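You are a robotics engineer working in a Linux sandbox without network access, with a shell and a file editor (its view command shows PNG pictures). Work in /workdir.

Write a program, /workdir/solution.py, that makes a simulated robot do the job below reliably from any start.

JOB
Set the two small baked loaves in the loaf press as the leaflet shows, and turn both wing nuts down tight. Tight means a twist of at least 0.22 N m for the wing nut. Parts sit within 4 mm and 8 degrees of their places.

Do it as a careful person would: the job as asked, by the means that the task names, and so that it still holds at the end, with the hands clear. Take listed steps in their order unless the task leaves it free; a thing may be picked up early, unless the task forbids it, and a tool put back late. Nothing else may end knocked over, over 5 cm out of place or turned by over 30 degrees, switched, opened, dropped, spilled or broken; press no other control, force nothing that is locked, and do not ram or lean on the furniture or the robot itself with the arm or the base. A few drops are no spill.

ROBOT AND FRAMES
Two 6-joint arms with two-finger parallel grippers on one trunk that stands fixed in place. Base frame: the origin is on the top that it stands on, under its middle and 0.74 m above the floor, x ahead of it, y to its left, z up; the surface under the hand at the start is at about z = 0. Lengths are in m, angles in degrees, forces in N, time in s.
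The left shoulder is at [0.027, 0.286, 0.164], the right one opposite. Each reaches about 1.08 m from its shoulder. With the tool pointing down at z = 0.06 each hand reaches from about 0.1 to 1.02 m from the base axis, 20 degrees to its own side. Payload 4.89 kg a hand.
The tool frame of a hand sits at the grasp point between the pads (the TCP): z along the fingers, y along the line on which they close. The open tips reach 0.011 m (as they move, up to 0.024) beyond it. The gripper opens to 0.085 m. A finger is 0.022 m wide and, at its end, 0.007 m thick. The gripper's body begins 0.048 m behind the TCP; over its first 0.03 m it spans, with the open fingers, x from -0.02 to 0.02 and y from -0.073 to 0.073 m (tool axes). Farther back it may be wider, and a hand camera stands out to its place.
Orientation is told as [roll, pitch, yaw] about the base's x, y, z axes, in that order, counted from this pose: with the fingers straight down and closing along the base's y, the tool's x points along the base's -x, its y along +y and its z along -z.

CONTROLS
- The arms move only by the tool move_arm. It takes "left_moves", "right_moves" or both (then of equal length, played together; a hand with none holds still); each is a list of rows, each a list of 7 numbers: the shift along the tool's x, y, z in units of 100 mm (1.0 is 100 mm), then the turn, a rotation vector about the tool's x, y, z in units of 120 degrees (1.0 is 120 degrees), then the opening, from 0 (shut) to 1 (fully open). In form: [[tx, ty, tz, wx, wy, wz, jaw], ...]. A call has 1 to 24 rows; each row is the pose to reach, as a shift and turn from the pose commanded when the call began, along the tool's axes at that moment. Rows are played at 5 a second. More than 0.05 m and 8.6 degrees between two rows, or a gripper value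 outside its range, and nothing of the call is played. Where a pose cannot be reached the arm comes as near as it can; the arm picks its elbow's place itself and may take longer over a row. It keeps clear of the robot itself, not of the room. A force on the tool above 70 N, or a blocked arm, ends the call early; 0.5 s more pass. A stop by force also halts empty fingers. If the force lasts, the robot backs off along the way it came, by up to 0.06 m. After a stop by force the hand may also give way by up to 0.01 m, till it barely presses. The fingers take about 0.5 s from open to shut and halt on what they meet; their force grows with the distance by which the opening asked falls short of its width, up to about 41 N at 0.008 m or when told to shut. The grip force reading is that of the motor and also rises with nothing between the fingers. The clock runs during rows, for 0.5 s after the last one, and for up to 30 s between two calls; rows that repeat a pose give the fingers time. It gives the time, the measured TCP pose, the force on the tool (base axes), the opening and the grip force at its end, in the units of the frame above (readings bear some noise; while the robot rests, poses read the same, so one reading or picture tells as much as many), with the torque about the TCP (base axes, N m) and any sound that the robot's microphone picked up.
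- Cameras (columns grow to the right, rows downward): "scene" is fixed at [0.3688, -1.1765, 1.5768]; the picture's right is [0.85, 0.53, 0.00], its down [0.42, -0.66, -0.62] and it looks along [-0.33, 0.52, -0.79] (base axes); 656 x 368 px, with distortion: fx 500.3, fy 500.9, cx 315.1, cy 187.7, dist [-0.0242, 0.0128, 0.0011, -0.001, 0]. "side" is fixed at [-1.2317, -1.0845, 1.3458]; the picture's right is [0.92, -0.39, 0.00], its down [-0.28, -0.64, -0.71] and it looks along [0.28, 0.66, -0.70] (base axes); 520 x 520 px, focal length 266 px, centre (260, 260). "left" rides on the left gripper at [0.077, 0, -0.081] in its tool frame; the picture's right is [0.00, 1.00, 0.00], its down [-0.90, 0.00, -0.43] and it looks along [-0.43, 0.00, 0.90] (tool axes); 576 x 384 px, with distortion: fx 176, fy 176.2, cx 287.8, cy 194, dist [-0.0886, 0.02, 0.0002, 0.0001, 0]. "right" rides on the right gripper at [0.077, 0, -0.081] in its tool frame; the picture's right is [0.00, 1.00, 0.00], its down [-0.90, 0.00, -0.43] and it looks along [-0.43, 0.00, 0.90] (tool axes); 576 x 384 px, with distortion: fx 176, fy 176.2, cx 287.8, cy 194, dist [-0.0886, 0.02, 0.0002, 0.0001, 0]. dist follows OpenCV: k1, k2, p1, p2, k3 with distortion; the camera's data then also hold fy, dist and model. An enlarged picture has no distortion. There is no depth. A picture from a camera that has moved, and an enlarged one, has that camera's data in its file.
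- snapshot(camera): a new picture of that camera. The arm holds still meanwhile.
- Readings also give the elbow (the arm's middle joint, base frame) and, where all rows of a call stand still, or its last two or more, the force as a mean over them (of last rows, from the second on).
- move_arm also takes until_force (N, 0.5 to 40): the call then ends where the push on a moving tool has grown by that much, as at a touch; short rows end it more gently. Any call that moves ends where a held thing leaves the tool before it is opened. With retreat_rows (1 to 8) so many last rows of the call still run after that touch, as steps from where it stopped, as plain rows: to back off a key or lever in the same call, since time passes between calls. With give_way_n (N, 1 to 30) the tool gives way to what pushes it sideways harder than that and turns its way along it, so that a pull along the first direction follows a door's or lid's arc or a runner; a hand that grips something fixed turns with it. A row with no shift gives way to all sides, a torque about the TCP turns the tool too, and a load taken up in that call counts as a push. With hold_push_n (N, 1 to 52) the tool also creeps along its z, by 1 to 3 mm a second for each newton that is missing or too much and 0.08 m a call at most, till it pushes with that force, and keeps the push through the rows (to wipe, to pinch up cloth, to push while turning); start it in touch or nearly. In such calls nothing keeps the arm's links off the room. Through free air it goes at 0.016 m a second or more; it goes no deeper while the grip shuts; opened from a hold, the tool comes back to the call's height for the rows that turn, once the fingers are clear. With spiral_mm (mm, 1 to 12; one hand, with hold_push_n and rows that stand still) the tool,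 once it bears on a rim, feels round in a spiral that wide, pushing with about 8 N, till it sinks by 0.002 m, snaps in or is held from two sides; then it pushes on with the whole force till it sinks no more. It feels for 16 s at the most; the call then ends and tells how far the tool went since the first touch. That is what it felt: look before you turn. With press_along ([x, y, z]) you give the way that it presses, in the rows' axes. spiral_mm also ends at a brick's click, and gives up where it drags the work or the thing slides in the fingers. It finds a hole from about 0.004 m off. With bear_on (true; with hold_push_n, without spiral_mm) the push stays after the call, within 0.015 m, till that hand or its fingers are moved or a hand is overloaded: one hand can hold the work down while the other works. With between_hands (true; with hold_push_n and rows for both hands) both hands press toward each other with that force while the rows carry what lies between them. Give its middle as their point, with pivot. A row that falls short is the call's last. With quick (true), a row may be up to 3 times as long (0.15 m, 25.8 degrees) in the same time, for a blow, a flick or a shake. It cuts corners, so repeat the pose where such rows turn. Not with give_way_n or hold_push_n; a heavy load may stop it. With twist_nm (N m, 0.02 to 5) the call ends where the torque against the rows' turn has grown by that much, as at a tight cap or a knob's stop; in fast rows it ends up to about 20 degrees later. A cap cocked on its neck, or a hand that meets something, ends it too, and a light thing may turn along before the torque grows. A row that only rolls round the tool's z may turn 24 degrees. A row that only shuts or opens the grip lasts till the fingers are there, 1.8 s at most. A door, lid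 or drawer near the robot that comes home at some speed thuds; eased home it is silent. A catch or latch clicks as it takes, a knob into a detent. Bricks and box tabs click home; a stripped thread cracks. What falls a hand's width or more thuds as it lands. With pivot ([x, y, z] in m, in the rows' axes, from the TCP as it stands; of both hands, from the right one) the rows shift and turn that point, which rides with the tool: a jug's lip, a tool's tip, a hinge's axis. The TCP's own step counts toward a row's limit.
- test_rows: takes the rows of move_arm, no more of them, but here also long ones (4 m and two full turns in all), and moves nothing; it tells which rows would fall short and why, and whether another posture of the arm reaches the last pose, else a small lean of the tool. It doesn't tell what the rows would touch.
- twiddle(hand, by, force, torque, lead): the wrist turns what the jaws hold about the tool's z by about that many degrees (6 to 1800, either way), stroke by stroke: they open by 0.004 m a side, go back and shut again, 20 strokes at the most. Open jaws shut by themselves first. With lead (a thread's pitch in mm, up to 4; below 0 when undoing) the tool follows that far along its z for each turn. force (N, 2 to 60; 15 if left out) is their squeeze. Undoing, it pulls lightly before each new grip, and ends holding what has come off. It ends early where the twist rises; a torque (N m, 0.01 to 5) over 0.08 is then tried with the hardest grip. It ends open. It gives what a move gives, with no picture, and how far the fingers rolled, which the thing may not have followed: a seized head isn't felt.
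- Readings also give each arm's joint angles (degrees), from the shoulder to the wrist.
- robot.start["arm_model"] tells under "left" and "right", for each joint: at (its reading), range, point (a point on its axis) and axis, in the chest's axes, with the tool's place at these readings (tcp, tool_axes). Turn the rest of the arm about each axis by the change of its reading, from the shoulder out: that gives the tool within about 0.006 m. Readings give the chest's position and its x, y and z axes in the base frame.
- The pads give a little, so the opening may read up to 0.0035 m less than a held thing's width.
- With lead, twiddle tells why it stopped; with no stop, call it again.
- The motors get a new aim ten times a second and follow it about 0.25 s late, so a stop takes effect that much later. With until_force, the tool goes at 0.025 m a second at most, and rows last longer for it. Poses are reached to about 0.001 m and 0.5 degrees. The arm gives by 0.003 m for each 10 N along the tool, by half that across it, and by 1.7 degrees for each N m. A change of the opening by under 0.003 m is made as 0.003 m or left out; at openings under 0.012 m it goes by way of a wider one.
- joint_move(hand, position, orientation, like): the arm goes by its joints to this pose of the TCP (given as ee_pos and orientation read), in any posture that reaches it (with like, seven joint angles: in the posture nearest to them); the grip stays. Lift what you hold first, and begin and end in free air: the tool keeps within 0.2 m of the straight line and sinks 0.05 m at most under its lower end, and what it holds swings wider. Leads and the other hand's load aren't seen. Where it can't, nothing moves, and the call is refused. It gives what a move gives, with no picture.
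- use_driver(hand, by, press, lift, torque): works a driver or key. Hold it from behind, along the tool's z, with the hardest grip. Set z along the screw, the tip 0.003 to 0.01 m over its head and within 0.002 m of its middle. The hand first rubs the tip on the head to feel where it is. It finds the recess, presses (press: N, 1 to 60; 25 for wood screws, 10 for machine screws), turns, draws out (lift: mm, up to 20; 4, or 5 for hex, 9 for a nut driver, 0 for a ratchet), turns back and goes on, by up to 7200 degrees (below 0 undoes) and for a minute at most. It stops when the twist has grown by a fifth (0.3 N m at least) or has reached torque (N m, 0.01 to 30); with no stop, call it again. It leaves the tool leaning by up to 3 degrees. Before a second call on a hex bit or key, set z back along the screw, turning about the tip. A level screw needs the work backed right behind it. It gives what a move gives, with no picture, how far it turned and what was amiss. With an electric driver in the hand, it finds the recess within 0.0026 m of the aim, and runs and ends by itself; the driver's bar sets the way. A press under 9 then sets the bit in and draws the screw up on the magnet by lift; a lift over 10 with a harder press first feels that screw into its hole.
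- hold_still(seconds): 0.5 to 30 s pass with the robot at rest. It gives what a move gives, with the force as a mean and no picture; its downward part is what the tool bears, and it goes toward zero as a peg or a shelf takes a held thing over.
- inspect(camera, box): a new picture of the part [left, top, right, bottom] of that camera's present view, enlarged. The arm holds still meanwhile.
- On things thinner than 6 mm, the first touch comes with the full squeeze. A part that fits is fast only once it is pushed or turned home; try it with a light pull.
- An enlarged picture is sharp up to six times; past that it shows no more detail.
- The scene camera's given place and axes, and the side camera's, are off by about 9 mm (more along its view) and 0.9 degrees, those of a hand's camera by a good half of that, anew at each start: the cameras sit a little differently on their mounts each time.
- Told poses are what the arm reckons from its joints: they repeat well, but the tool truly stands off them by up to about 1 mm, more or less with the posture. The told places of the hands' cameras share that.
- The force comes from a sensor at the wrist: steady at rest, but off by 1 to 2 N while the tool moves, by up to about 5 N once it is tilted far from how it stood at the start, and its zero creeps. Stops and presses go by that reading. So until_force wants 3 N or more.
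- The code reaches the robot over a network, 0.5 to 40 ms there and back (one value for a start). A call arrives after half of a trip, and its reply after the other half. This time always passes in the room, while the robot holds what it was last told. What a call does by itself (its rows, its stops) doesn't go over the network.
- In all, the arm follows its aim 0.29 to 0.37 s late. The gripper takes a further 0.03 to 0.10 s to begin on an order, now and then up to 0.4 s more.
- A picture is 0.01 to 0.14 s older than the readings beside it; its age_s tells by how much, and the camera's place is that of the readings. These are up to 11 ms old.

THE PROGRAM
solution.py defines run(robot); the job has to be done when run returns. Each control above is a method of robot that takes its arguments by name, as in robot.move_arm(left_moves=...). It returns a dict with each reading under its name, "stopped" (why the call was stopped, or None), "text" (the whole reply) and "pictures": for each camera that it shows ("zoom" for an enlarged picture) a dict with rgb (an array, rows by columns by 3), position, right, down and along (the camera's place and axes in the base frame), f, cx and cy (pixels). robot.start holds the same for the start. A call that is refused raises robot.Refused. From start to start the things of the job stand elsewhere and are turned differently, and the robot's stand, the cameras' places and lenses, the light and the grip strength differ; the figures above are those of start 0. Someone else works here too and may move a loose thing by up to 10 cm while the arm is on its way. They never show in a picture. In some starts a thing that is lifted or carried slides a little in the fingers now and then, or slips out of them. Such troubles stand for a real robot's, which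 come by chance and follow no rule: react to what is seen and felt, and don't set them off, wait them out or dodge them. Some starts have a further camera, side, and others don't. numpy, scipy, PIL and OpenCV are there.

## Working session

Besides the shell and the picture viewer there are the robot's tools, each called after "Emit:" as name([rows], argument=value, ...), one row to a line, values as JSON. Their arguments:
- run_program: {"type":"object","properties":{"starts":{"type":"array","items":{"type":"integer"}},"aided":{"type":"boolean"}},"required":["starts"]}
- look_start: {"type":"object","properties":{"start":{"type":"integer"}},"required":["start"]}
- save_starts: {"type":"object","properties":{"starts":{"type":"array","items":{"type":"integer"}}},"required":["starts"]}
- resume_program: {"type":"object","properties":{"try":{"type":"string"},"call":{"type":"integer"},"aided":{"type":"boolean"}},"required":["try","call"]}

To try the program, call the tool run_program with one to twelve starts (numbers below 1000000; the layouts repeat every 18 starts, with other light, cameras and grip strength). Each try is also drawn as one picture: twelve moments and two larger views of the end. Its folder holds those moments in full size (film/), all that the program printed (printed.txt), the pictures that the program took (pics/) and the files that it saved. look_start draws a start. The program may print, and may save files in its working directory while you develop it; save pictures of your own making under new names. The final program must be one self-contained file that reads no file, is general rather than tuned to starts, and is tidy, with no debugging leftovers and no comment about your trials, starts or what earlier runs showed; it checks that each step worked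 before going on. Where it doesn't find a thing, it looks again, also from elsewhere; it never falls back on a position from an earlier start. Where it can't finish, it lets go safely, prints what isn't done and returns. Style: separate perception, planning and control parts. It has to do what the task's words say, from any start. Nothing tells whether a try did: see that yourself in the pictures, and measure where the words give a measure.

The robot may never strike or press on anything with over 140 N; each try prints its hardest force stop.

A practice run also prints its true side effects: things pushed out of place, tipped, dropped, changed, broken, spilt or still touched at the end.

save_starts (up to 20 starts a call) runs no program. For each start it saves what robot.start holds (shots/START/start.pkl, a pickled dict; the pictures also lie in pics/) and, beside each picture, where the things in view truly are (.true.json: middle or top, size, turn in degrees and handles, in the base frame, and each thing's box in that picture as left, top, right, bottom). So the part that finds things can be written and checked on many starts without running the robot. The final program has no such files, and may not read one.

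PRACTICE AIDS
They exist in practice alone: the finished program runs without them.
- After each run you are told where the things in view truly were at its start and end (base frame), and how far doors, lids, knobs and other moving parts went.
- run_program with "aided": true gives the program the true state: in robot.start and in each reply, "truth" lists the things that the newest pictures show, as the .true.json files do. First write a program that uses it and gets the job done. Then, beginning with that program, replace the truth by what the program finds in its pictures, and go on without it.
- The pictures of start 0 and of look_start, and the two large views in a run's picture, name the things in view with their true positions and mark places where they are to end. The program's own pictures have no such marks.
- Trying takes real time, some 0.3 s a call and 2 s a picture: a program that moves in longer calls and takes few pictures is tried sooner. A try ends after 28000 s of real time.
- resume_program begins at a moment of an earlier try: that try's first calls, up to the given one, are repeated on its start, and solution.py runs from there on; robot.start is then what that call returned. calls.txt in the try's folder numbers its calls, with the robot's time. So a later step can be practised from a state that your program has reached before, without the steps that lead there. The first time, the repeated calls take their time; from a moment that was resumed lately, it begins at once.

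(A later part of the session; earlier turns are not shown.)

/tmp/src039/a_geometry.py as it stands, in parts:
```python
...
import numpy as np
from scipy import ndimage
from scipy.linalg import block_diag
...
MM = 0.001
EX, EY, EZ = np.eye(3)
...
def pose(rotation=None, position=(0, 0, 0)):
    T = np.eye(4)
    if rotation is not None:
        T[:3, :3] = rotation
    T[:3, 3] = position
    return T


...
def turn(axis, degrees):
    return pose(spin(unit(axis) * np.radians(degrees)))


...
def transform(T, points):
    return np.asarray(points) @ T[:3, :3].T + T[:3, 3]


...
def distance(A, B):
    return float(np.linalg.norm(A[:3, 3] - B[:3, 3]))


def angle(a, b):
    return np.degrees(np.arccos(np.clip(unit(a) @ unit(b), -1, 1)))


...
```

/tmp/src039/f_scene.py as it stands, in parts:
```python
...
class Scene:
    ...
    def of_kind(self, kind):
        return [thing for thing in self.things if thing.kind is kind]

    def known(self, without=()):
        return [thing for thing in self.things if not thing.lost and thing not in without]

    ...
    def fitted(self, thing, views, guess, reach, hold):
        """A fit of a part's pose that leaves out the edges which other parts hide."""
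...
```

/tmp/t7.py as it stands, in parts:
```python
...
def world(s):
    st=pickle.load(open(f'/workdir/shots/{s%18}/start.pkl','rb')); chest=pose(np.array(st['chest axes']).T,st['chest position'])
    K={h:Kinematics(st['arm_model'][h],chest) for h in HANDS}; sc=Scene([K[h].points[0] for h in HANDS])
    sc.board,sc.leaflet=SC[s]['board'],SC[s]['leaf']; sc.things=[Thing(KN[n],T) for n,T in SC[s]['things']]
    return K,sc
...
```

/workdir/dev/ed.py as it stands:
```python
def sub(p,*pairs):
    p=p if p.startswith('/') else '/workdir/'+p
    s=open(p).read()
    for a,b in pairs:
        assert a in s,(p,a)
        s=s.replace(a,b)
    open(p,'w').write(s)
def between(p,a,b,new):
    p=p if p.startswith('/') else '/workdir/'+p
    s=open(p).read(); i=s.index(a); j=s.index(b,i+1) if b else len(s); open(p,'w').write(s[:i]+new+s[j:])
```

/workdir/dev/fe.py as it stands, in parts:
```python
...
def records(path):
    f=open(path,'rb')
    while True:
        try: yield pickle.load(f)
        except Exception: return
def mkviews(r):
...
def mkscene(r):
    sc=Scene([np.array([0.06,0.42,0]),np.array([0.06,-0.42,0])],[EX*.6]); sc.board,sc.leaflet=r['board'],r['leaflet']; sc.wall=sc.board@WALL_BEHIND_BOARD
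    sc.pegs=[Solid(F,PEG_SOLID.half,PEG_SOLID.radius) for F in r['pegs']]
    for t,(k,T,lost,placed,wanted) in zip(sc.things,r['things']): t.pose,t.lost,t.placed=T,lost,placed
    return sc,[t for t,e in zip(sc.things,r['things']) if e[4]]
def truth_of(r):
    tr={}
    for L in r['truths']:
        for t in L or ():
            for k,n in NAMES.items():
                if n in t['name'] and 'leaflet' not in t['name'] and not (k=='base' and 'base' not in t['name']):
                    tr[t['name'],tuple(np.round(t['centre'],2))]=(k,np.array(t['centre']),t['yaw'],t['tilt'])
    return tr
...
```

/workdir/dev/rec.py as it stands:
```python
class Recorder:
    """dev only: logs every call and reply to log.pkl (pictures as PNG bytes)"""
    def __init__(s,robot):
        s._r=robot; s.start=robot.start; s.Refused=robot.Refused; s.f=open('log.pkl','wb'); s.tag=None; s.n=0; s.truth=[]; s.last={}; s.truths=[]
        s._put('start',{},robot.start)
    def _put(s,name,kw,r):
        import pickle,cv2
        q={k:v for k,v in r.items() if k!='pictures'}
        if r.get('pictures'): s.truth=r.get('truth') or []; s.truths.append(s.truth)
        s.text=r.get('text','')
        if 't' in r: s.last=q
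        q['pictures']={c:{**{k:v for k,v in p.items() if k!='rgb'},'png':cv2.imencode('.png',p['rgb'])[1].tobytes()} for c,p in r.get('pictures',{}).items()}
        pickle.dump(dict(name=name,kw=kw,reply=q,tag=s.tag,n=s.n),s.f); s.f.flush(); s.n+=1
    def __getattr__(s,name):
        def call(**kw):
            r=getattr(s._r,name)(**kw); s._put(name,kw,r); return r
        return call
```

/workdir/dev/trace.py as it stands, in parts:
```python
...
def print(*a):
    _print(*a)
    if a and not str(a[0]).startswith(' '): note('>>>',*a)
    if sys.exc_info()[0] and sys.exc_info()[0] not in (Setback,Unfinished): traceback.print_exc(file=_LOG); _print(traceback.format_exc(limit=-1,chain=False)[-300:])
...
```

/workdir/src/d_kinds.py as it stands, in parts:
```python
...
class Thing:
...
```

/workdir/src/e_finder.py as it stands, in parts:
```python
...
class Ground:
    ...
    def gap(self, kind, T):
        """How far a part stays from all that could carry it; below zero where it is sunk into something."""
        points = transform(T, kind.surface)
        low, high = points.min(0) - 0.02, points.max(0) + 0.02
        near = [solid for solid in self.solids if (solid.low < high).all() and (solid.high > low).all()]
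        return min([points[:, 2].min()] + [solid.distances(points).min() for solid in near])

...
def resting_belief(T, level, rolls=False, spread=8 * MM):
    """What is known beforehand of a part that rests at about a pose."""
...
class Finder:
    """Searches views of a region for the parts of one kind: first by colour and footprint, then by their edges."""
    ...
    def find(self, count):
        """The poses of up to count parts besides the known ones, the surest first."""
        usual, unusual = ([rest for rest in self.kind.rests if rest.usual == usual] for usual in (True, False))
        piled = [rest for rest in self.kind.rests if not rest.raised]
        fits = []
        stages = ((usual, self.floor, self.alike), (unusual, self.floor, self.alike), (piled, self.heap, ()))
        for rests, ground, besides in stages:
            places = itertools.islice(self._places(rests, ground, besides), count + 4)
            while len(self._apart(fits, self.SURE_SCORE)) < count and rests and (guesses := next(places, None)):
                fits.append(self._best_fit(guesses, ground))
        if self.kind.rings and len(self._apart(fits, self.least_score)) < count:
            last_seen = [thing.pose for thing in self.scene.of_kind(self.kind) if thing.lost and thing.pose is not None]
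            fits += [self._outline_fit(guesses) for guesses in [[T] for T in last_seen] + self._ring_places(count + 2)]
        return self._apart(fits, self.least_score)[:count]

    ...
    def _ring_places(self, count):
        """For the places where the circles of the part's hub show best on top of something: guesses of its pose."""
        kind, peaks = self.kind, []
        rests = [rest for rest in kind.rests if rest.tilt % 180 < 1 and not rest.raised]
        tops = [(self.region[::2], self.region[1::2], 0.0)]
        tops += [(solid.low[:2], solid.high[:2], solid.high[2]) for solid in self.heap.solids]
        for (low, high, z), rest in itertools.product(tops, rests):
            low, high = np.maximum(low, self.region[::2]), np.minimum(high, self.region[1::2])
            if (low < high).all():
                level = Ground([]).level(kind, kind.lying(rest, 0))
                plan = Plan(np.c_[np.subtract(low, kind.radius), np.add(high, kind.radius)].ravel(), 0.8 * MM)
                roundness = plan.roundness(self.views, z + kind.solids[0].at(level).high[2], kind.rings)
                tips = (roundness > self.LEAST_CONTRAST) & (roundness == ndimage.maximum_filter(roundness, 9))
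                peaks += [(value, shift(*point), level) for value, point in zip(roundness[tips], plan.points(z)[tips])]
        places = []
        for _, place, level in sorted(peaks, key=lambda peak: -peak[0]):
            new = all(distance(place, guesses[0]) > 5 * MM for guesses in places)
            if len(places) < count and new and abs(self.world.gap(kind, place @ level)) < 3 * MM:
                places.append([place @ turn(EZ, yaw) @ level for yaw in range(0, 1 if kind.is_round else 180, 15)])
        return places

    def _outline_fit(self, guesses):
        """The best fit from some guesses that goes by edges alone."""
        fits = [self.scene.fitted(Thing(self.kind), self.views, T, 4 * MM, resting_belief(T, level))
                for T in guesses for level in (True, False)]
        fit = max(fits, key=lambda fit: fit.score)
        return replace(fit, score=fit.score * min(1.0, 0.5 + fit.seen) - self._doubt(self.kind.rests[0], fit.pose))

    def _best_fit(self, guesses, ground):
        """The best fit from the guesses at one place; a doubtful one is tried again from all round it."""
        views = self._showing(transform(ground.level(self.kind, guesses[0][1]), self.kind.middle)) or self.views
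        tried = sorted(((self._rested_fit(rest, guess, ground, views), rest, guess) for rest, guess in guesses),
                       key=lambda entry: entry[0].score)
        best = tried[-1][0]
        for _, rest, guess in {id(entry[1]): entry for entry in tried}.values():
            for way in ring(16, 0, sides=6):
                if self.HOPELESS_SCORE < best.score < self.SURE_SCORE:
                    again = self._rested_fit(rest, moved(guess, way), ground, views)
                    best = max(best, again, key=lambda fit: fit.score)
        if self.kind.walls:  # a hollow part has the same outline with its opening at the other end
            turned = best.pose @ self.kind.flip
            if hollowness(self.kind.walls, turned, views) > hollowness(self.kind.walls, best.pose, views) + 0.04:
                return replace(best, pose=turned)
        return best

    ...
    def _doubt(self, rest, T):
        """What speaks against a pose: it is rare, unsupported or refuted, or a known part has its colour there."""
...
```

```bash
cd /workdir && python3 - <<'E'
exec(open('/workdir/dev/ed.py').read())
sub('src/a_geometry.py',("from scipy import ndimage","from scipy import ndimage, signal"))
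sub('src/e_finder.py',("distance(place, guesses[0]) > 5 * MM","distance(place @ level, guesses[0]) > 5 * MM"))
E
cat > dev/ringev.py <<'E'
"""ringev.py RUN...: the edge-only stage of the finder on the recorded searches for small parts"""
import sys; args=sys.argv[1:]; sys.argv=['x']
exec(open('/workdir/dev/fe.py').read())
for run in args:
    seen=collections.Counter()
    for r in records(f'{run}/finds.pkl'):
        if r['who']=='survey': continue
        sc,want=mkscene(r); r['truths']=r['truths'][-3:]
        for kind in {t.kind.name:t.kind for t in want if t.lost and t.kind.rings}.values():
            tr=[v for v in truth_of(r).values() if v[0]==kind.name and not any(np.linalg.norm(t.middle-v[1])<0.008 for t in sc.known() if t.kind is kind) and r['region'][0]<v[1][0]<r['region'][1] and r['region'][2]<v[1][1]<r['region'][3]]
            key=(r['who'],kind.name,tuple(np.round(tr[0][1],2)) if tr else None)
            seen[key]+=1
            if seen[key]>(1 if tr else 3): continue
            views=mkviews(r); t0=time.time(); F=Finder(kind,views,r['region'],sc)
            last=[t.pose for t in sc.of_kind(kind) if t.lost and t.pose is not None]
            P=F._ring_places(3); t1=time.time()
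            fits=[F._outline_fit(g) for g in [[T] for T in last]+P]
            def tag(f):
                m=transform(f.pose,kind.middle); ti=angle(f.pose[:3,2],EZ)
                if any(np.linalg.norm(m-t.middle)<0.008 for t in sc.known() if t.kind is kind): return 'k'
                ok=[v for v in tr if np.linalg.norm(m-v[1])<0.004]
                return 'X' if not ok else 'T' if min(abs(ti-ok[0][3]),abs(180-ti-ok[0][3]) if kind.flips else 999)<8 else 't'
            print(run[-3:],r['n'],r['who'][:8],kind.name[-6:],f'{t1-t0:.0f}+{time.time()-t1:.0f}s',[(int(v[1][2]*1e3),v[3]) for v in tr],' '.join(f"{tag(f)}{f.score:.2f}"+' |'*(i==len(last)-1) for i,f in enumerate(fits)),flush=True)
E
(python3 dev/ringev.py runs/039_start17[234] > /tmp/r1.txt 2>&1 & python3 dev/ringev.py runs/039_start17[689] > /tmp/r2.txt 2>&1; wait); cat /tmp/r1.txt /tmp/r2.txt | cut -c1-130
```

```text
172 542 _search_ ng nut 1+2s [(20, 90)] X-0.32 | X0.04 X0.14 X0.09
172 566 _examine ng nut 0+3s [(20, 90)] T0.73 | X0.26 t0.17 X0.22
172 636 _search_ ng nut 0+2s [(41, 0)] X-0.17 | T0.74 X0.41 X0.20
172 673 refresh ng nut 2+3s [(41, 0)] X-0.32 | X0.25 T0.53 X0.04
172 722 _search_ ng nut 0+2s [] X-0.40 | X-0.06 X-0.10 X-0.09
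172 741 _search_ ng nut 0+2s [] X-0.40 | X-0.12 X0.02 X0.33
172 760 _search_ ng nut 0+2s [] X-0.40 | X-0.09 X-0.04 X-0.04
172 1500 _search_ ng nut 0+2s [(95, 0)] X-0.40 X-0.48 | X0.33 X0.11 X0.26
172 2211 _search_ washer 0+0s [(2, 0)] X0.20 | T0.74 X0.38 X0.19
172 2236 _examine washer 0+0s [(2, 0)] T0.84 | T0.84 X0.18 X0.19
172 2276 _search_ washer 0+0s [(14, 180)] X0.14 | T0.69 X0.31 X0.32
172 2300 _examine washer 0+0s [(14, 180)] T0.83 | T0.84 X0.27 X0.20
172 2353 refresh washer 1+0s [(14, 180)] T0.70 | k0.38 T0.70 X0.42
172 2385 _search_ washer 0+0s [(14, 180)] T0.68 | T0.69 X0.18 X0.21
172 2409 _examine washer 0+0s [(14, 180)] T0.83 | T0.83 X0.22 X0.23
172 2520 refresh washer 1+0s [(14, 180)] T0.64 | k0.39 X0.45 X0.39
172 2697 refresh washer 1+0s [(14, 180), (32, 180)] T0.41 X0.00 | T0.51 T0.68 X0.42
172 2729 _search_ washer 0+0s [(14, 180), (32, 180)] T0.69 T0.78 | T0.82 T0.77 X0.15
172 2757 _examine washer 0+0s [(14, 180)] T0.83 T0.83 | T0.84 X0.15 X0.23
172 2868 refresh washer 1+0s [(14, 180), (32, 180)] t0.63 T0.60 | T0.68 X0.44 X0.43
172 2884 _search_ washer 0+0s [(14, 180), (32, 180)] T0.75 T0.75 | T0.75 X0.17 X0.16
172 2908 _examine washer 0+0s [(14, 180)] T0.84 T0.85 | T0.85 X0.26 X0.13
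172 2997 _search_ washer 0+0s [(14, 180), (32, 180)] T0.76 T0.76 | T0.76 X0.22 X0.16
172 3021 _examine washer 0+0s [(14, 180)] T0.82 T0.81 | T0.82 X0.23 X0.17
173 433 _search_ ng nut 0+2s [(20, 90)] X-0.26 | X0.19 X0.23 X0.12
173 457 _examine ng nut 0+3s [(20, 90)] T0.70 | X0.26 X0.24 X0.21
173 544 _search_ ng nut 0+2s [(31, 144)] X-0.23 | X0.14 X0.16 T0.73
173 568 _examine ng nut 0+2s [(31, 144)] T0.78 | X0.27 X0.25 X0.08
173 605 refresh ng nut 2+2s [(31, 144)] T0.63 | X0.20 X0.03 X0.02
173 637 _search_ ng nut 0+2s [] X0.48 | X0.17 X0.21 X0.10
173 653 _search_ ng nut 0+1s [] X0.73 | X0.09 X-0.26 X0.11
173 672 _search_ ng nut 0+2s [] X0.00 | X0.17 X0.36 X0.23
173 1410 _search_ ng nut 0+2s [(20, 124), (31, 144)] k-0.03 | X0.35 X0.21 T0.77
173 1438 _examine ng nut 0+3s [] X0.28 | X0.37 X0.20 X0.36
173 1475 refresh ng nut 2+3s [(20, 124), (31, 144)] X-0.07 | X0.20 X-0.06 X0.24
173 1500 _examine ng nut 0+3s [(20, 124)] T0.77 | X0.10 t0.24 X0.11
173 1588 refresh ng nut 2+3s [(8, 90), (31, 144)] X-0.27 | X0.18 X0.13 X0.13
173 1673 _search_ ng nut 0+2s [(11, 0)] X-0.26 | T0.71 X0.29 X0.33
173 1697 _examine ng nut 0+3s [(11, 0)] T0.77 | T0.77 X0.38 X0.21
173 1837 _examine ng nut 0+3s [(8, 90)] T0.78 | X0.04 X0.03 X0.27
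173 1986 _search_ washer 0+0s [(32, 0)] X0.01 | T0.79 X0.24 X0.22
173 2010 _examine washer 0+0s [(32, 0)] T0.77 | T0.78 X0.16 X0.18
173 2042 _search_ washer 0+0s [(32, 0)] T0.70 | T0.70 X0.20 X0.14
173 2066 _examine washer 0+0s [(32, 0)] T0.80 | T0.80 X0.15 X0.12
173 2119 refresh washer 1+0s [(32, 0)] T0.66 | k0.36 T0.66 X0.30
173 2143 _search_ washer 0+0s [(32, 0)] T0.61 | T0.61 X0.10 X0.21
173 2205 _examine washer 0+0s [(32, 0)] T0.73 | T0.74 X0.20 X0.24
173 2253 _search_ washer 0+0s [] X0.73 | X0.26 X0.26 X0.31
173 2269 _search_ washer 0+0s [] X0.00 | X0.10 X0.09
173 2288 _search_ washer 0+0s [] X0.00 | X0.20 X0.15 X-0.08
173 2587 _search_ washer 0+0s [(128, 180)] X0.04 | T0.76 X0.27 X0.29
173 2611 _examine washer 0+0s [(128, 180)] T0.80 | T0.80 X0.18 X0.20
174 542 _search_ ng nut 0+2s [(137, 0)] X-0.16 | T0.68 X0.39 X0.34
174 566 _examine ng nut 0+4s [(137, 0)] T0.71 | T0.71 X0.27 t0.28
174 604 refresh ng nut 2+3s [(137, 0)] T0.55 | T0.55 X0.14 X0.15
174 707 _search_ ng nut 1+2s [(20, 90)] X-0.36 | X0.14 X0.30 X0.10
174 731 _examine ng nut 0+4s [(20, 90)] T0.72 | X0.13 X0.21 t0.08
174 825 refresh ng nut 2+2s [(17, 149)] X-0.28 | X-0.04 X0.13 X0.06
174 843 _search_ ng nut 0+2s [(20, 90)] T0.56 X0.00 | X0.11 X0.15 X0.23
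174 867 _examine ng nut 0+3s [(20, 90)] T0.69 X0.00 | X0.17 X0.25 X0.04
174 886 _search_ ng nut 0+2s [(17, 149)] T0.69 | X0.41 t0.47 X0.32
174 910 _examine ng nut 0+3s [(17, 149)] T0.66 | X0.36 T0.58 X0.22
174 953 _search_ ng nut 0+2s [(20, 90)] T0.17 | X0.28 X0.20 X0.24
174 977 _examine ng nut 0+3s [(20, 90)] T0.64 | X0.24 X0.22 X0.20
174 1136 _search_ ng nut 1+2s [(20, 90)] X-0.32 | X0.04 X0.05 X0.20
174 1160 _examine ng nut 0+2s [(20, 90)] T0.68 | X0.18 X0.22 X0.33
174 1202 _search_ ng nut 0+2s [(20, 90)] T0.70 | X0.09 X0.24 X0.22
174 1226 _examine ng nut 0+3s [(20, 90)] T0.72 | X0.10 X0.19 X0.21
174 1314 refresh ng nut 2+2s [(95, 0)] X-0.32 | X0.08 X0.05 X0.11
174 1330 _search_ ng nut 0+2s [(95, 0)] X-0.28 | X0.24 X0.28 X0.09
174 1415 _search_ ng nut 0+1s [] X-0.48 | X0.31 X0.19 X0.10
174 1431 _search_ ng nut 0+2s [] X-0.48 | X0.05 X0.13 X0.28
174 1447 _search_ ng nut 0+2s [] X-0.48 | X0.12 X0.08 X0.12
174 2093 _search_ washer 0+0s [(35, 166)] X0.14 | T0.68 X0.20 X0.18
174 2117 _examine washer 0+0s [(35, 166)] T0.76 | T0.76 X0.20 X0.25
174 2154 refresh washer 1+0s [(35, 166)] t0.40 | k0.41 t0.39 X0.43
174 2210 _search_ washer 0+0s [] X0.76 | X0.14 X0.45 X0.27
174 2226 _search_ washer 0+0s [] X0.00 | X0.14 X0.17 X0.05
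174 2242 _search_ washer 0+0s [] X0.00 | k0.40 X0.13 X0.20
174 2906 _search_ washer 0+0s [(32, 0)] X0.00 | T0.80 X0.25 X0.27
174 2930 _examine washer 0+0s [(32, 0)] T0.65 | T0.64 X0.18 X0.32
174 3049 refresh washer 1+0s [(32, 0)] T0.63 | k-0.08 k0.33 X0.43
176 1159 _search_ ng nut 1+2s [(23, 0)] X-0.25 | T0.70 X0.39 X0.28
176 1183 _examine ng nut 0+3s [(23, 0)] T0.70 | T0.70 t0.24 t0.35
176 1244 _search_ ng nut 0+2s [(23, 180)] X-0.31 | T0.66 X0.32 X0.02
176 1281 refresh ng nut 2+3s [(23, 180)] X-0.30 | T0.53 X0.14 X0.09
176 1313 _search_ ng nut 0+2s [] X-0.31 | X0.04 X0.04 X0.03
176 1353 _examine ng nut 0+3s [(23, 180)] X0.21 | T0.70 X0.22 X0.10
176 1372 _search_ ng nut 0+2s [] X0.00 | X-0.14 X0.32 X0.18
176 1391 _search_ ng nut 0+1s [] X0.21 | X0.09 X-0.08 X-0.03
178 586 _search_ ng nut 1+2s [(137, 0)] X-0.22 | T0.63 X0.42 X0.21
178 623 refresh ng nut 2+3s [(137, 0)] X-0.41 | T0.52 X0.13 X-0.05
178 663 _examine ng nut 0+3s [(137, 0)] T0.57 | T0.58 t0.31 X0.20
178 749 _search_ ng nut 0+2s [(8, 90)] X-0.24 | X0.25 X0.24 X0.15
178 774 _examine ng nut 0+3s [(8, 90)] T0.66 | X0.12 X0.20 X0.24
178 832 refresh ng nut 2+3s [(11, 0)] X-0.33 | T0.63 X0.11 X0.04
178 891 _search_ ng nut 0+2s [(20, 90)] X-0.29 | X0.09 X0.26 X0.22
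178 915 _examine ng nut 0+3s [(20, 90)] T0.71 | X0.24 X0.23 X0.09
178 984 _search_ ng nut 1+2s [(137, 0)] X-0.23 | T0.67 X0.34 X-0.07
178 1008 _examine ng nut 0+3s [(137, 0)] T0.62 | T0.64 X0.29 X0.28
178 1072 refresh ng nut 2+3s [(137, 0)] X-0.24 | T0.59 X0.18 X0.23
178 1106 _search_ ng nut 0+2s [(137, 0)] X-0.20 | T0.65 X0.45 X0.28
178 1183 _examine ng nut 0+3s [(137, 0)] T0.63 | T0.63 t0.30 t0.33
178 1253 _search_ ng nut 0+2s [] X-0.08 | X0.14 X0.07 X0.16
178 1272 _search_ ng nut 0+2s [] X-0.08 | X0.15 X0.18 k0.12
178 1291 _search_ ng nut 0+1s [] X-0.08 | X-0.05 X-0.06 X-0.05
178 1889 _search_ washer 0+0s [(23, 116)] X0.08 | X0.21 X0.23 X0.20
178 1926 refresh washer 1+0s [(23, 116)] X0.02 | k0.37 X0.38 X0.34
178 1942 _search_ washer 0+0s [] X-0.08 | k0.44 X-0.08 k0.25
178 1958 _search_ washer 0+0s [] X-0.08 | X-0.08 X0.20 X0.30
178 1993 _search_ washer 0+0s [] X-0.08 | X0.18 X0.18 X0.08
178 2645 _search_ washer 0+0s [(2, 0)] X0.15 | T0.77 X0.18 X0.22
178 2670 _examine washer 0+0s [(2, 0)] T0.75 | T0.75 X0.16 X0.19
178 2767 _search_ washer 0+0s [(128, 0)] X0.23 | T0.77 X-0.08 T0.76
178 2814 _examine washer 0+0s [(128, 0)] T0.65 | T0.64 X0.25 X-0.08
178 3330 _search_ washer 0+0s [(14, 0)] T0.73 | T0.78 X0.25 X0.35
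178 3354 _examine washer 0+0s [(14, 0)] T0.85 | T0.86 X0.17 X0.17
179 480 _search_ ng nut 0+2s [(20, 90)] X-0.29 | X0.02 X0.14 X0.09
179 508 _examine ng nut 0+4s [(20, 90)] T0.61 | X0.18 X0.06 X0.22
179 574 _search_ ng nut 0+2s [(137, 0)] X-0.25 | T0.69 X0.37 X0.18
179 611 refresh ng nut 2+3s [(137, 0)] X-0.28 | T0.55 X0.17 X0.07
179 651 _examine ng nut 0+4s [(137, 0)] T0.64 | T0.64 X0.19 X0.29
179 683 _search_ ng nut 0+1s [] X0.68 | X0.68 X0.23 X0.27
179 768 refresh ng nut 2+2s [(8, 90)] X-0.28 | X0.03 X0.07 X0.10
179 835 _search_ ng nut 0+2s [(20, 90)] X-0.33 | X0.26 X0.30 X0.10
179 859 _examine ng nut 0+3s [(20, 90)] T0.65 | X-0.09 X0.17 X0.17
179 932 _search_ ng nut 0+2s [(137, 0)] X-0.21 | T0.64 X0.36 X0.28
179 956 _examine ng nut 0+4s [(137, 0)] T0.65 | T0.65 X0.16 X0.19
179 993 refresh ng nut 2+3s [(137, 0)] T0.63 | T0.63 t0.30 X0.35
179 1089 _search_ ng nut 1+1s [] X0.50 | X0.50 X-0.08 X0.17
179 1105 _search_ ng nut 1+2s [] X-0.08 | X-0.01 X-0.02 X0.01
179 1815 _search_ washer 0+0s [(35, 14)] X0.11 | T0.68 X-0.08 X-0.08
179 1839 _examine washer 0+0s [(35, 14)] T0.72 | T0.54 X0.26 X0.36
179 1876 refresh washer 1+0s [(35, 14)] T0.52 | k0.47 X0.42 T0.51
179 1948 _search_ washer 0+0s [] X0.74 | k0.47 X0.25 X0.36
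179 1964 _search_ washer 0+0s [] X0.00 | X0.16 X0.15 X0.19
179 1980 _search_ washer 0+0s [] X0.00 | X0.12
179 2648 _search_ washer 0+0s [(41, 60)] X0.12 | k0.42 X0.29 X-0.08
179 2685 refresh washer 1+0s [(41, 60)] X0.27 | k0.29 X0.43 X0.40
```

```bash
cd /workdir && python3 - <<'E'
exec(open('/workdir/dev/ed.py').read())
between('src/e_finder.py','        places = []\n','    def _best_fit','''        places = []
        for _, place, level in sorted(peaks, key=lambda peak: -peak[0]):
            if len(places) < count and all(distance(place @ level, guesses[0]) > 5 * MM for guesses in places):
                guesses = [place @ turn(EZ, yaw) @ level for yaw in range(0, 1 if kind.is_round else 180, 15)]
                places += filter(None, [[T for T in guesses if abs(self.world.gap(kind, T)) < 3 * MM]])
        return places

    def _outline_fit(self, guesses):
        """The best fit from some guesses that goes by edges alone, and so has to show a little more of them."""
        fits = [self.scene.fitted(Thing(self.kind), self.views, T, 4 * MM, resting_belief(T, level))
                for T in guesses for level in (True, False)]
        fit = max(fits, key=lambda fit: fit.score)
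        doubt = self._doubt(self.kind.rests[0], fit.pose)
        return replace(fit, score=0.9 * (fit.score * min(1.0, 0.5 + fit.seen) - doubt))

''')
sub('src/e_finder.py',("self._ring_places(count + 2)","self._ring_places(count + 3)"))
sub('dev/ringev.py',("_ring_places(3)","_ring_places(4)"))
E
(python3 dev/ringev.py runs/039_start172 > /tmp/r1.txt 2>&1 & python3 dev/ringev.py runs/039_start174 > /tmp/r2.txt 2>&1; wait); cat /tmp/r1.txt /tmp/r2.txt | grep "nut" | grep "(95\|(41\|\[\]" | cut -c1-130; sed -n '/^def levelled/,/^def /p' src/a_geometry.py; cat /tmp/t1.py
```

```text
172 636 _search_ ng nut 1+3s [(41, 0)] X-0.16 | T0.66 X0.37 X0.18 X0.20
172 673 refresh ng nut 2+3s [(41, 0)] X-0.29 | X0.23 T0.48 X0.04 X0.09
172 722 _search_ ng nut 0+2s [] X-0.36 | X-0.05 X-0.09 X-0.08 X0.03
172 741 _search_ ng nut 0+2s [] X-0.36 | X-0.11 X0.02 X0.29 X0.13
172 760 _search_ ng nut 0+2s [] X-0.36 | X-0.08 X-0.09 X-0.03 X-0.04
172 1500 _search_ ng nut 0+2s [(95, 0)] X-0.36 X-0.43 | T0.61 X0.38 X0.38 X0.10
174 1314 refresh ng nut 2+2s [(95, 0)] X-0.29 | X0.37 T0.41 X0.37 X0.24
174 1330 _search_ ng nut 0+2s [(95, 0)] X-0.25 | T0.60 X0.53 X0.53 T0.48
174 1415 _search_ ng nut 0+1s [] X-0.43 | X0.13 X0.28 X0.10 X0.17
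174 1431 _search_ ng nut 0+2s [] X-0.43 | X0.46 X0.29 X0.27 X0.04
174 1447 _search_ ng nut 0+2s [] X-0.43 | X0.11 X0.08 X0.11 X0.10
def levelled(T):
    """A pose that is within two degrees of upright or of upside down, made exactly so; any other as it is."""
    if abs(T[2, 2]) < 0.9995:
        return T
    return pose(aligning(T[:3, 2], EZ * T[2, 2])[:3, :3] @ T[:3, :3], T[:3, 3])


def heading(direction):
exec(open('/workdir/dev/stuck.py').read())
np.set_printoptions(precision=1,suppress=True)
job=state_at_find('037_start163',1064); S=job.scene; P=job.planner
nut=min(S.of_kind(NUT),key=lambda t:t.middle[2]); print(nut.middle*1e3,nut.pose[:3,:3].round(2).tolist())
job.arms.aim=dict(PARKED)
t0=time.time(); G=list(pinches(NUT,nut.pose)); print(len(G),time.time()-t0)
for tr in itertools.islice(P.extractions(nut),12):
    T=tr.pick.tool; print(tr.hand,round(tr.grip.cost,1),round(tr.pick.cost,1),round(tr.place.cost,1),'w',round(tr.grip.width*1e3),'z',T[:3,2].round(2).tolist(),'y',T[:3,1].round(2).tolist(),'tilt',round(angle(tr.place.tool[:3,2],-EZ)),round(angle(tr.outcome[:3,2],EZ)),job.mover.rehearses(tr) if 1 else '',round(time.time()-t0,1))
```

```bash
cd /workdir && ls && wc -l src/*.py && cat dev/build.py && ls runs | tail -15 && awk 'length>120{print FILENAME": "FNR}' src/*.py
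```

```text
data
dev
lst.py
pics
runs
shots
solution.py
src
start0
   167 src/a_geometry.py
   316 src/b_edges.py
   107 src/c_shapes.py
   155 src/d_kinds.py
   365 src/e_finder.py
    85 src/f_scene.py
   203 src/l_grips.py
    93 src/m_kinematics.py
   109 src/n_room.py
    37 src/o_paths.py
   379 src/p_planner.py
   156 src/s_arms.py
    51 src/t_mover.py
   180 src/u_surveyor.py
   292 src/v_handler.py
   128 src/w_screwing.py
   192 src/x_job.py
  3015 total
"""build.py [extra.py ...]: solution.py = src/* (+ recorder and extras for dev)"""
import glob,sys,re
s=''.join(open(f).read() for f in sorted(glob.glob('/workdir/src/[a-z]_*.py')))
s=re.sub(r'\n{4,}','\n\n\n',s)
if len(sys.argv)>1:
    s+='\n\n'+open('/workdir/dev/rec.py').read()
    for f in sys.argv[1:]: s+='\n\n'+open(f).read()
open('/workdir/solution.py','w').write(s); compile(s,'solution.py','exec'); print(s.count('\n'),'lines')
037_start163
037_start164
037_start165
037_start166
037_start167
037_start168
037_start169
037_start170
037_start171
039_start172
039_start173
039_start174
039_start176
039_start178
039_start179
```

```bash
cd /workdir && cat src/x_job.py
```

```text
# ======================================================================================
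# The job
# ======================================================================================

Step = collections.namedtuple("Step", "name is_done work")


class Job:
    """Works on the first of the leaflet's steps that is not done, and sets things in order after each setback."""
    ROUNDS = 24

    def __init__(self, robot):
        start = robot.start
        chest = pose(np.array(start["chest axes"]).T, start["chest position"])
        kinematics = {hand: Kinematics(start["arm_model"][hand], chest) for hand in HANDS}
        self.arms = Arms(robot)
        feet, hands = [arm.points[0] for arm in kinematics.values()], [self.arms.pose(hand)[:3, 3] for hand in HANDS]
        self.scene = Scene(feet, hands)
        self.planner = Planner(Router(kinematics, self.scene))
        self.mover = Mover(self.arms, self.planner.router)
        self.surveyor = Surveyor(self.mover, {hand: HandCamera(self.arms, hand) for hand in HANDS}, self.scene)
        self.handler = Handler(self.mover, self.surveyor, self.planner)
        self.doubts = collections.Counter()  # how often each part has been gone for with each hand and grip
        self.steps = self._steps()

    def _steps(self):
        base, moulds, plates, sides = self.scene.base, self.scene.of_kind(MOULD), self.scene.of_kind(PLATE), (-1, 1)
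        nuts = [Screwing(self.handler, nut_seat(base, side)) for side in sides]
        return [
            Step("finding the parts", lambda: self.surveyor.calibrated, self.surveyor.survey),
            Step("setting the base level", lambda: base.placed, self._steady_base),
            self._filling("the moulds", [mould_seat(base, side) for side in sides]),
            self._filling("the loaves", [loaf_seat(mould) for mould in moulds]),
            self._filling("the pressing plates", [plate_seat(mould) for mould in moulds]),
            self._filling("the spacers", [spacer_seat(plate) for plate in plates]),
            self._filling("the bar", [bar_seat(base)]),
            self._filling("the washers", [washer_seat(base, side) for side in sides]),
            self._filling("the wing nuts", [nut.seat for nut in nuts]),
            Step("running the wing nuts down", lambda: all(nut.seated for nut in nuts),
                 lambda: next(nut for nut in nuts if not nut.seated).run_down()),
            Step("tightening the wing nuts", lambda: all(nut.tight for nut in nuts),
                 lambda: next(nut for nut in nuts if not nut.tight).tighten()),
        ]

    def _filling(self, name, seats):
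        return Step(name, lambda: all(seat.thing for seat in seats),
                    lambda: self._fill_one([seat for seat in seats if not seat.thing]))

    def undone(self):
        return [step for step in self.steps if not step.is_done()]

    def work(self):
        rounds, setbacks, shaken = collections.Counter(), collections.Counter(), False
        while self.undone():
            step = self.undone()[0]
            rounds[step.name] += 1
            if rounds[step.name] > self.ROUNDS:
                raise Unfinished("it has been tried too often")
            try:
                if shaken:
                    self._recover(look_round=setbacks[step.name] % 3 == 0)
                    shaken = False
                if not step.is_done():
                    step.work()
            except (Setback, ArithmeticError, LookupError, ValueError) as setback:
                setbacks[step.name], shaken = setbacks[step.name] + 1, True
                print(f"Setback: {setback}.")

    def _recover(self, look_round):
        self.handler.withdraw()
        if self.surveyor.calibrated:
            if self.scene.base.lost:
                self.surveyor.search(self.scene.base)
            if self.mover.load:
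                self.handler.unload()
            if look_round:
                self.surveyor.refresh()

    def _cost(self, plan):
        """The cost of a transfer or a drag, raised for trying the same again and for changing hands."""
        doubts = self.doubts[plan.thing, plan.hand, id(plan.grip)]
        return plan.cost + 0.5 * doubts + 0.2 * (plan.hand != self.handler.hand)

    def _note_try(self, plan):
        self.doubts[plan.thing, plan.hand, id(plan.grip)] += 1

    def _tries(self, thing):
        return sum(count for (tried, *_), count in self.doubts.items() if tried is thing)

    def _carry_out(self, transfers):
        """Carries out the first of the transfers for which there are ways. Tells whether there was one."""
        transfer = next(filter(self.mover.rehearses, transfers), None)
        if transfer:
            self._note_try(transfer)
            if transfer.seat.hidden:
                self.handler.preview(transfer)
            self.handler.pick(transfer)
            self.handler.place(transfer.seat, transfer.grip, transfer.place)
        return transfer is not None

    def _steady_base(self):
        """Brings a base that overhangs the board onto it: at first as a whole, or else end by end."""
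        base = self.scene.base
        if base.lost:
            self.surveyor.search(base)
        tries = self._tries(base)
        if tries < 8 and not self.planner.is_steady(base.pose):
            for seat in self.planner.level_places(base)[:1]:
                self._make_room(seat.pose @ seat.variants[0])
            places = self.planner.level_places(base)
            ways = (self._drag_base, self._lift_base) if tries else (self._lift_base, self._drag_base)
            if any(way(base, places) for way in ways):
                return
        self._make_room(base.pose)
        base.placed = True

    def _lift_base(self, base, places):
        lifted = self._carry_out(itertools.islice(self.planner.lifts(base, places), Planner.CHOICES))
        if lifted:
            self.handler.refit(base)
        return lifted

    def _drag_base(self, base, places):
        for drag in itertools.islice(self.planner.drags(base, places, self._cost), 2 * Planner.CHOICES):
            self.mover.park(other(drag.hand))
            if self.mover.way(drag.hand, drag.pick.above, [drag.pick.tool, *thinned(drag.tools, 10)]):
                self._note_try(drag)
                self.handler.drag(drag)
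                return True
        return False

    def _make_room(self, place):
        """Stands aside the wing nuts that lie so close to the base's place that the filled press would hem them in."""
        slab, standing = BASE.solids[0].at(place), [rest for rest in NUT.landings if rest.tilt < 45]
        for nut in self.scene.of_kind(NUT):
            if nut.pose is None or self._tries(nut) > 3:
                continue
            if nut.lost:
                self.surveyor.search(nut)
            if nut.pose[2, 2] < 0.7 and slab.distances(nut.middle[None])[0] < 0.07:
                self._carry_out(self.planner.removals(nut, standing, [slab]))

    def _fill_one(self, seats):
        """Brings a part on towards one of the empty seats."""
        loose = [thing for thing in self.scene.of_kind(seats[0].kind) if not thing.placed]
        for thing in loose:
            if thing.lost and self._turns_up_seated(thing, [seat for seat in seats if not seat.shallow]):
                return
        if not self._carry_out(self.planner.choices([thing for thing in loose if not thing.lost], seats, self._cost)):
            for thing in loose:
                self.scene.lose(thing)
            raise Setback(f"no hand can take a {loose[0].kind.name} where it lies")

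    def _turns_up_seated(self, thing, seats):
        """Looks for a lost part, and tells whether it has ended in one of the seats."""
        reach = np.inf if thing in self.surveyor.missed else 0.04
        near = [seat for seat in seats
                if thing.pose is not None and np.hypot(*(seat.pose[:3, 3] - thing.middle)[:2]) < reach]
        if not any(self.handler.look_into(seat, thing) for seat in near):
            self.surveyor.search(thing)
            for seat in seats:
                if seat.holds(thing.pose):
                    seat.book(thing)
        return thing.placed

    def _empty_hand(self):
        if self.mover.load:
            self.mover.load.transfer = None
            self.handler.unload()

    def clear_hands(self):
        """Puts down whatever is held, and takes both hands up out of the way."""
        withdraw = self.handler.withdraw
        parkings = [functools.partial(self.mover.park, hand) for hand in HANDS]
        for action in (withdraw, self._empty_hand, withdraw, *parkings):
            try:
                action()
            except Setback as setback:
                print(f"While clearing the hands: {setback}.")


def run(robot):
    job = Job(robot)
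    try:
        job.work()
        print("The loaves are in the press, and both wing nuts are tight.")
    except Unfinished as reason:
        print(f"Not done, because {reason}: {', '.join(step.name for step in job.undone())}.")
    finally:
        job.clear_hands()
```

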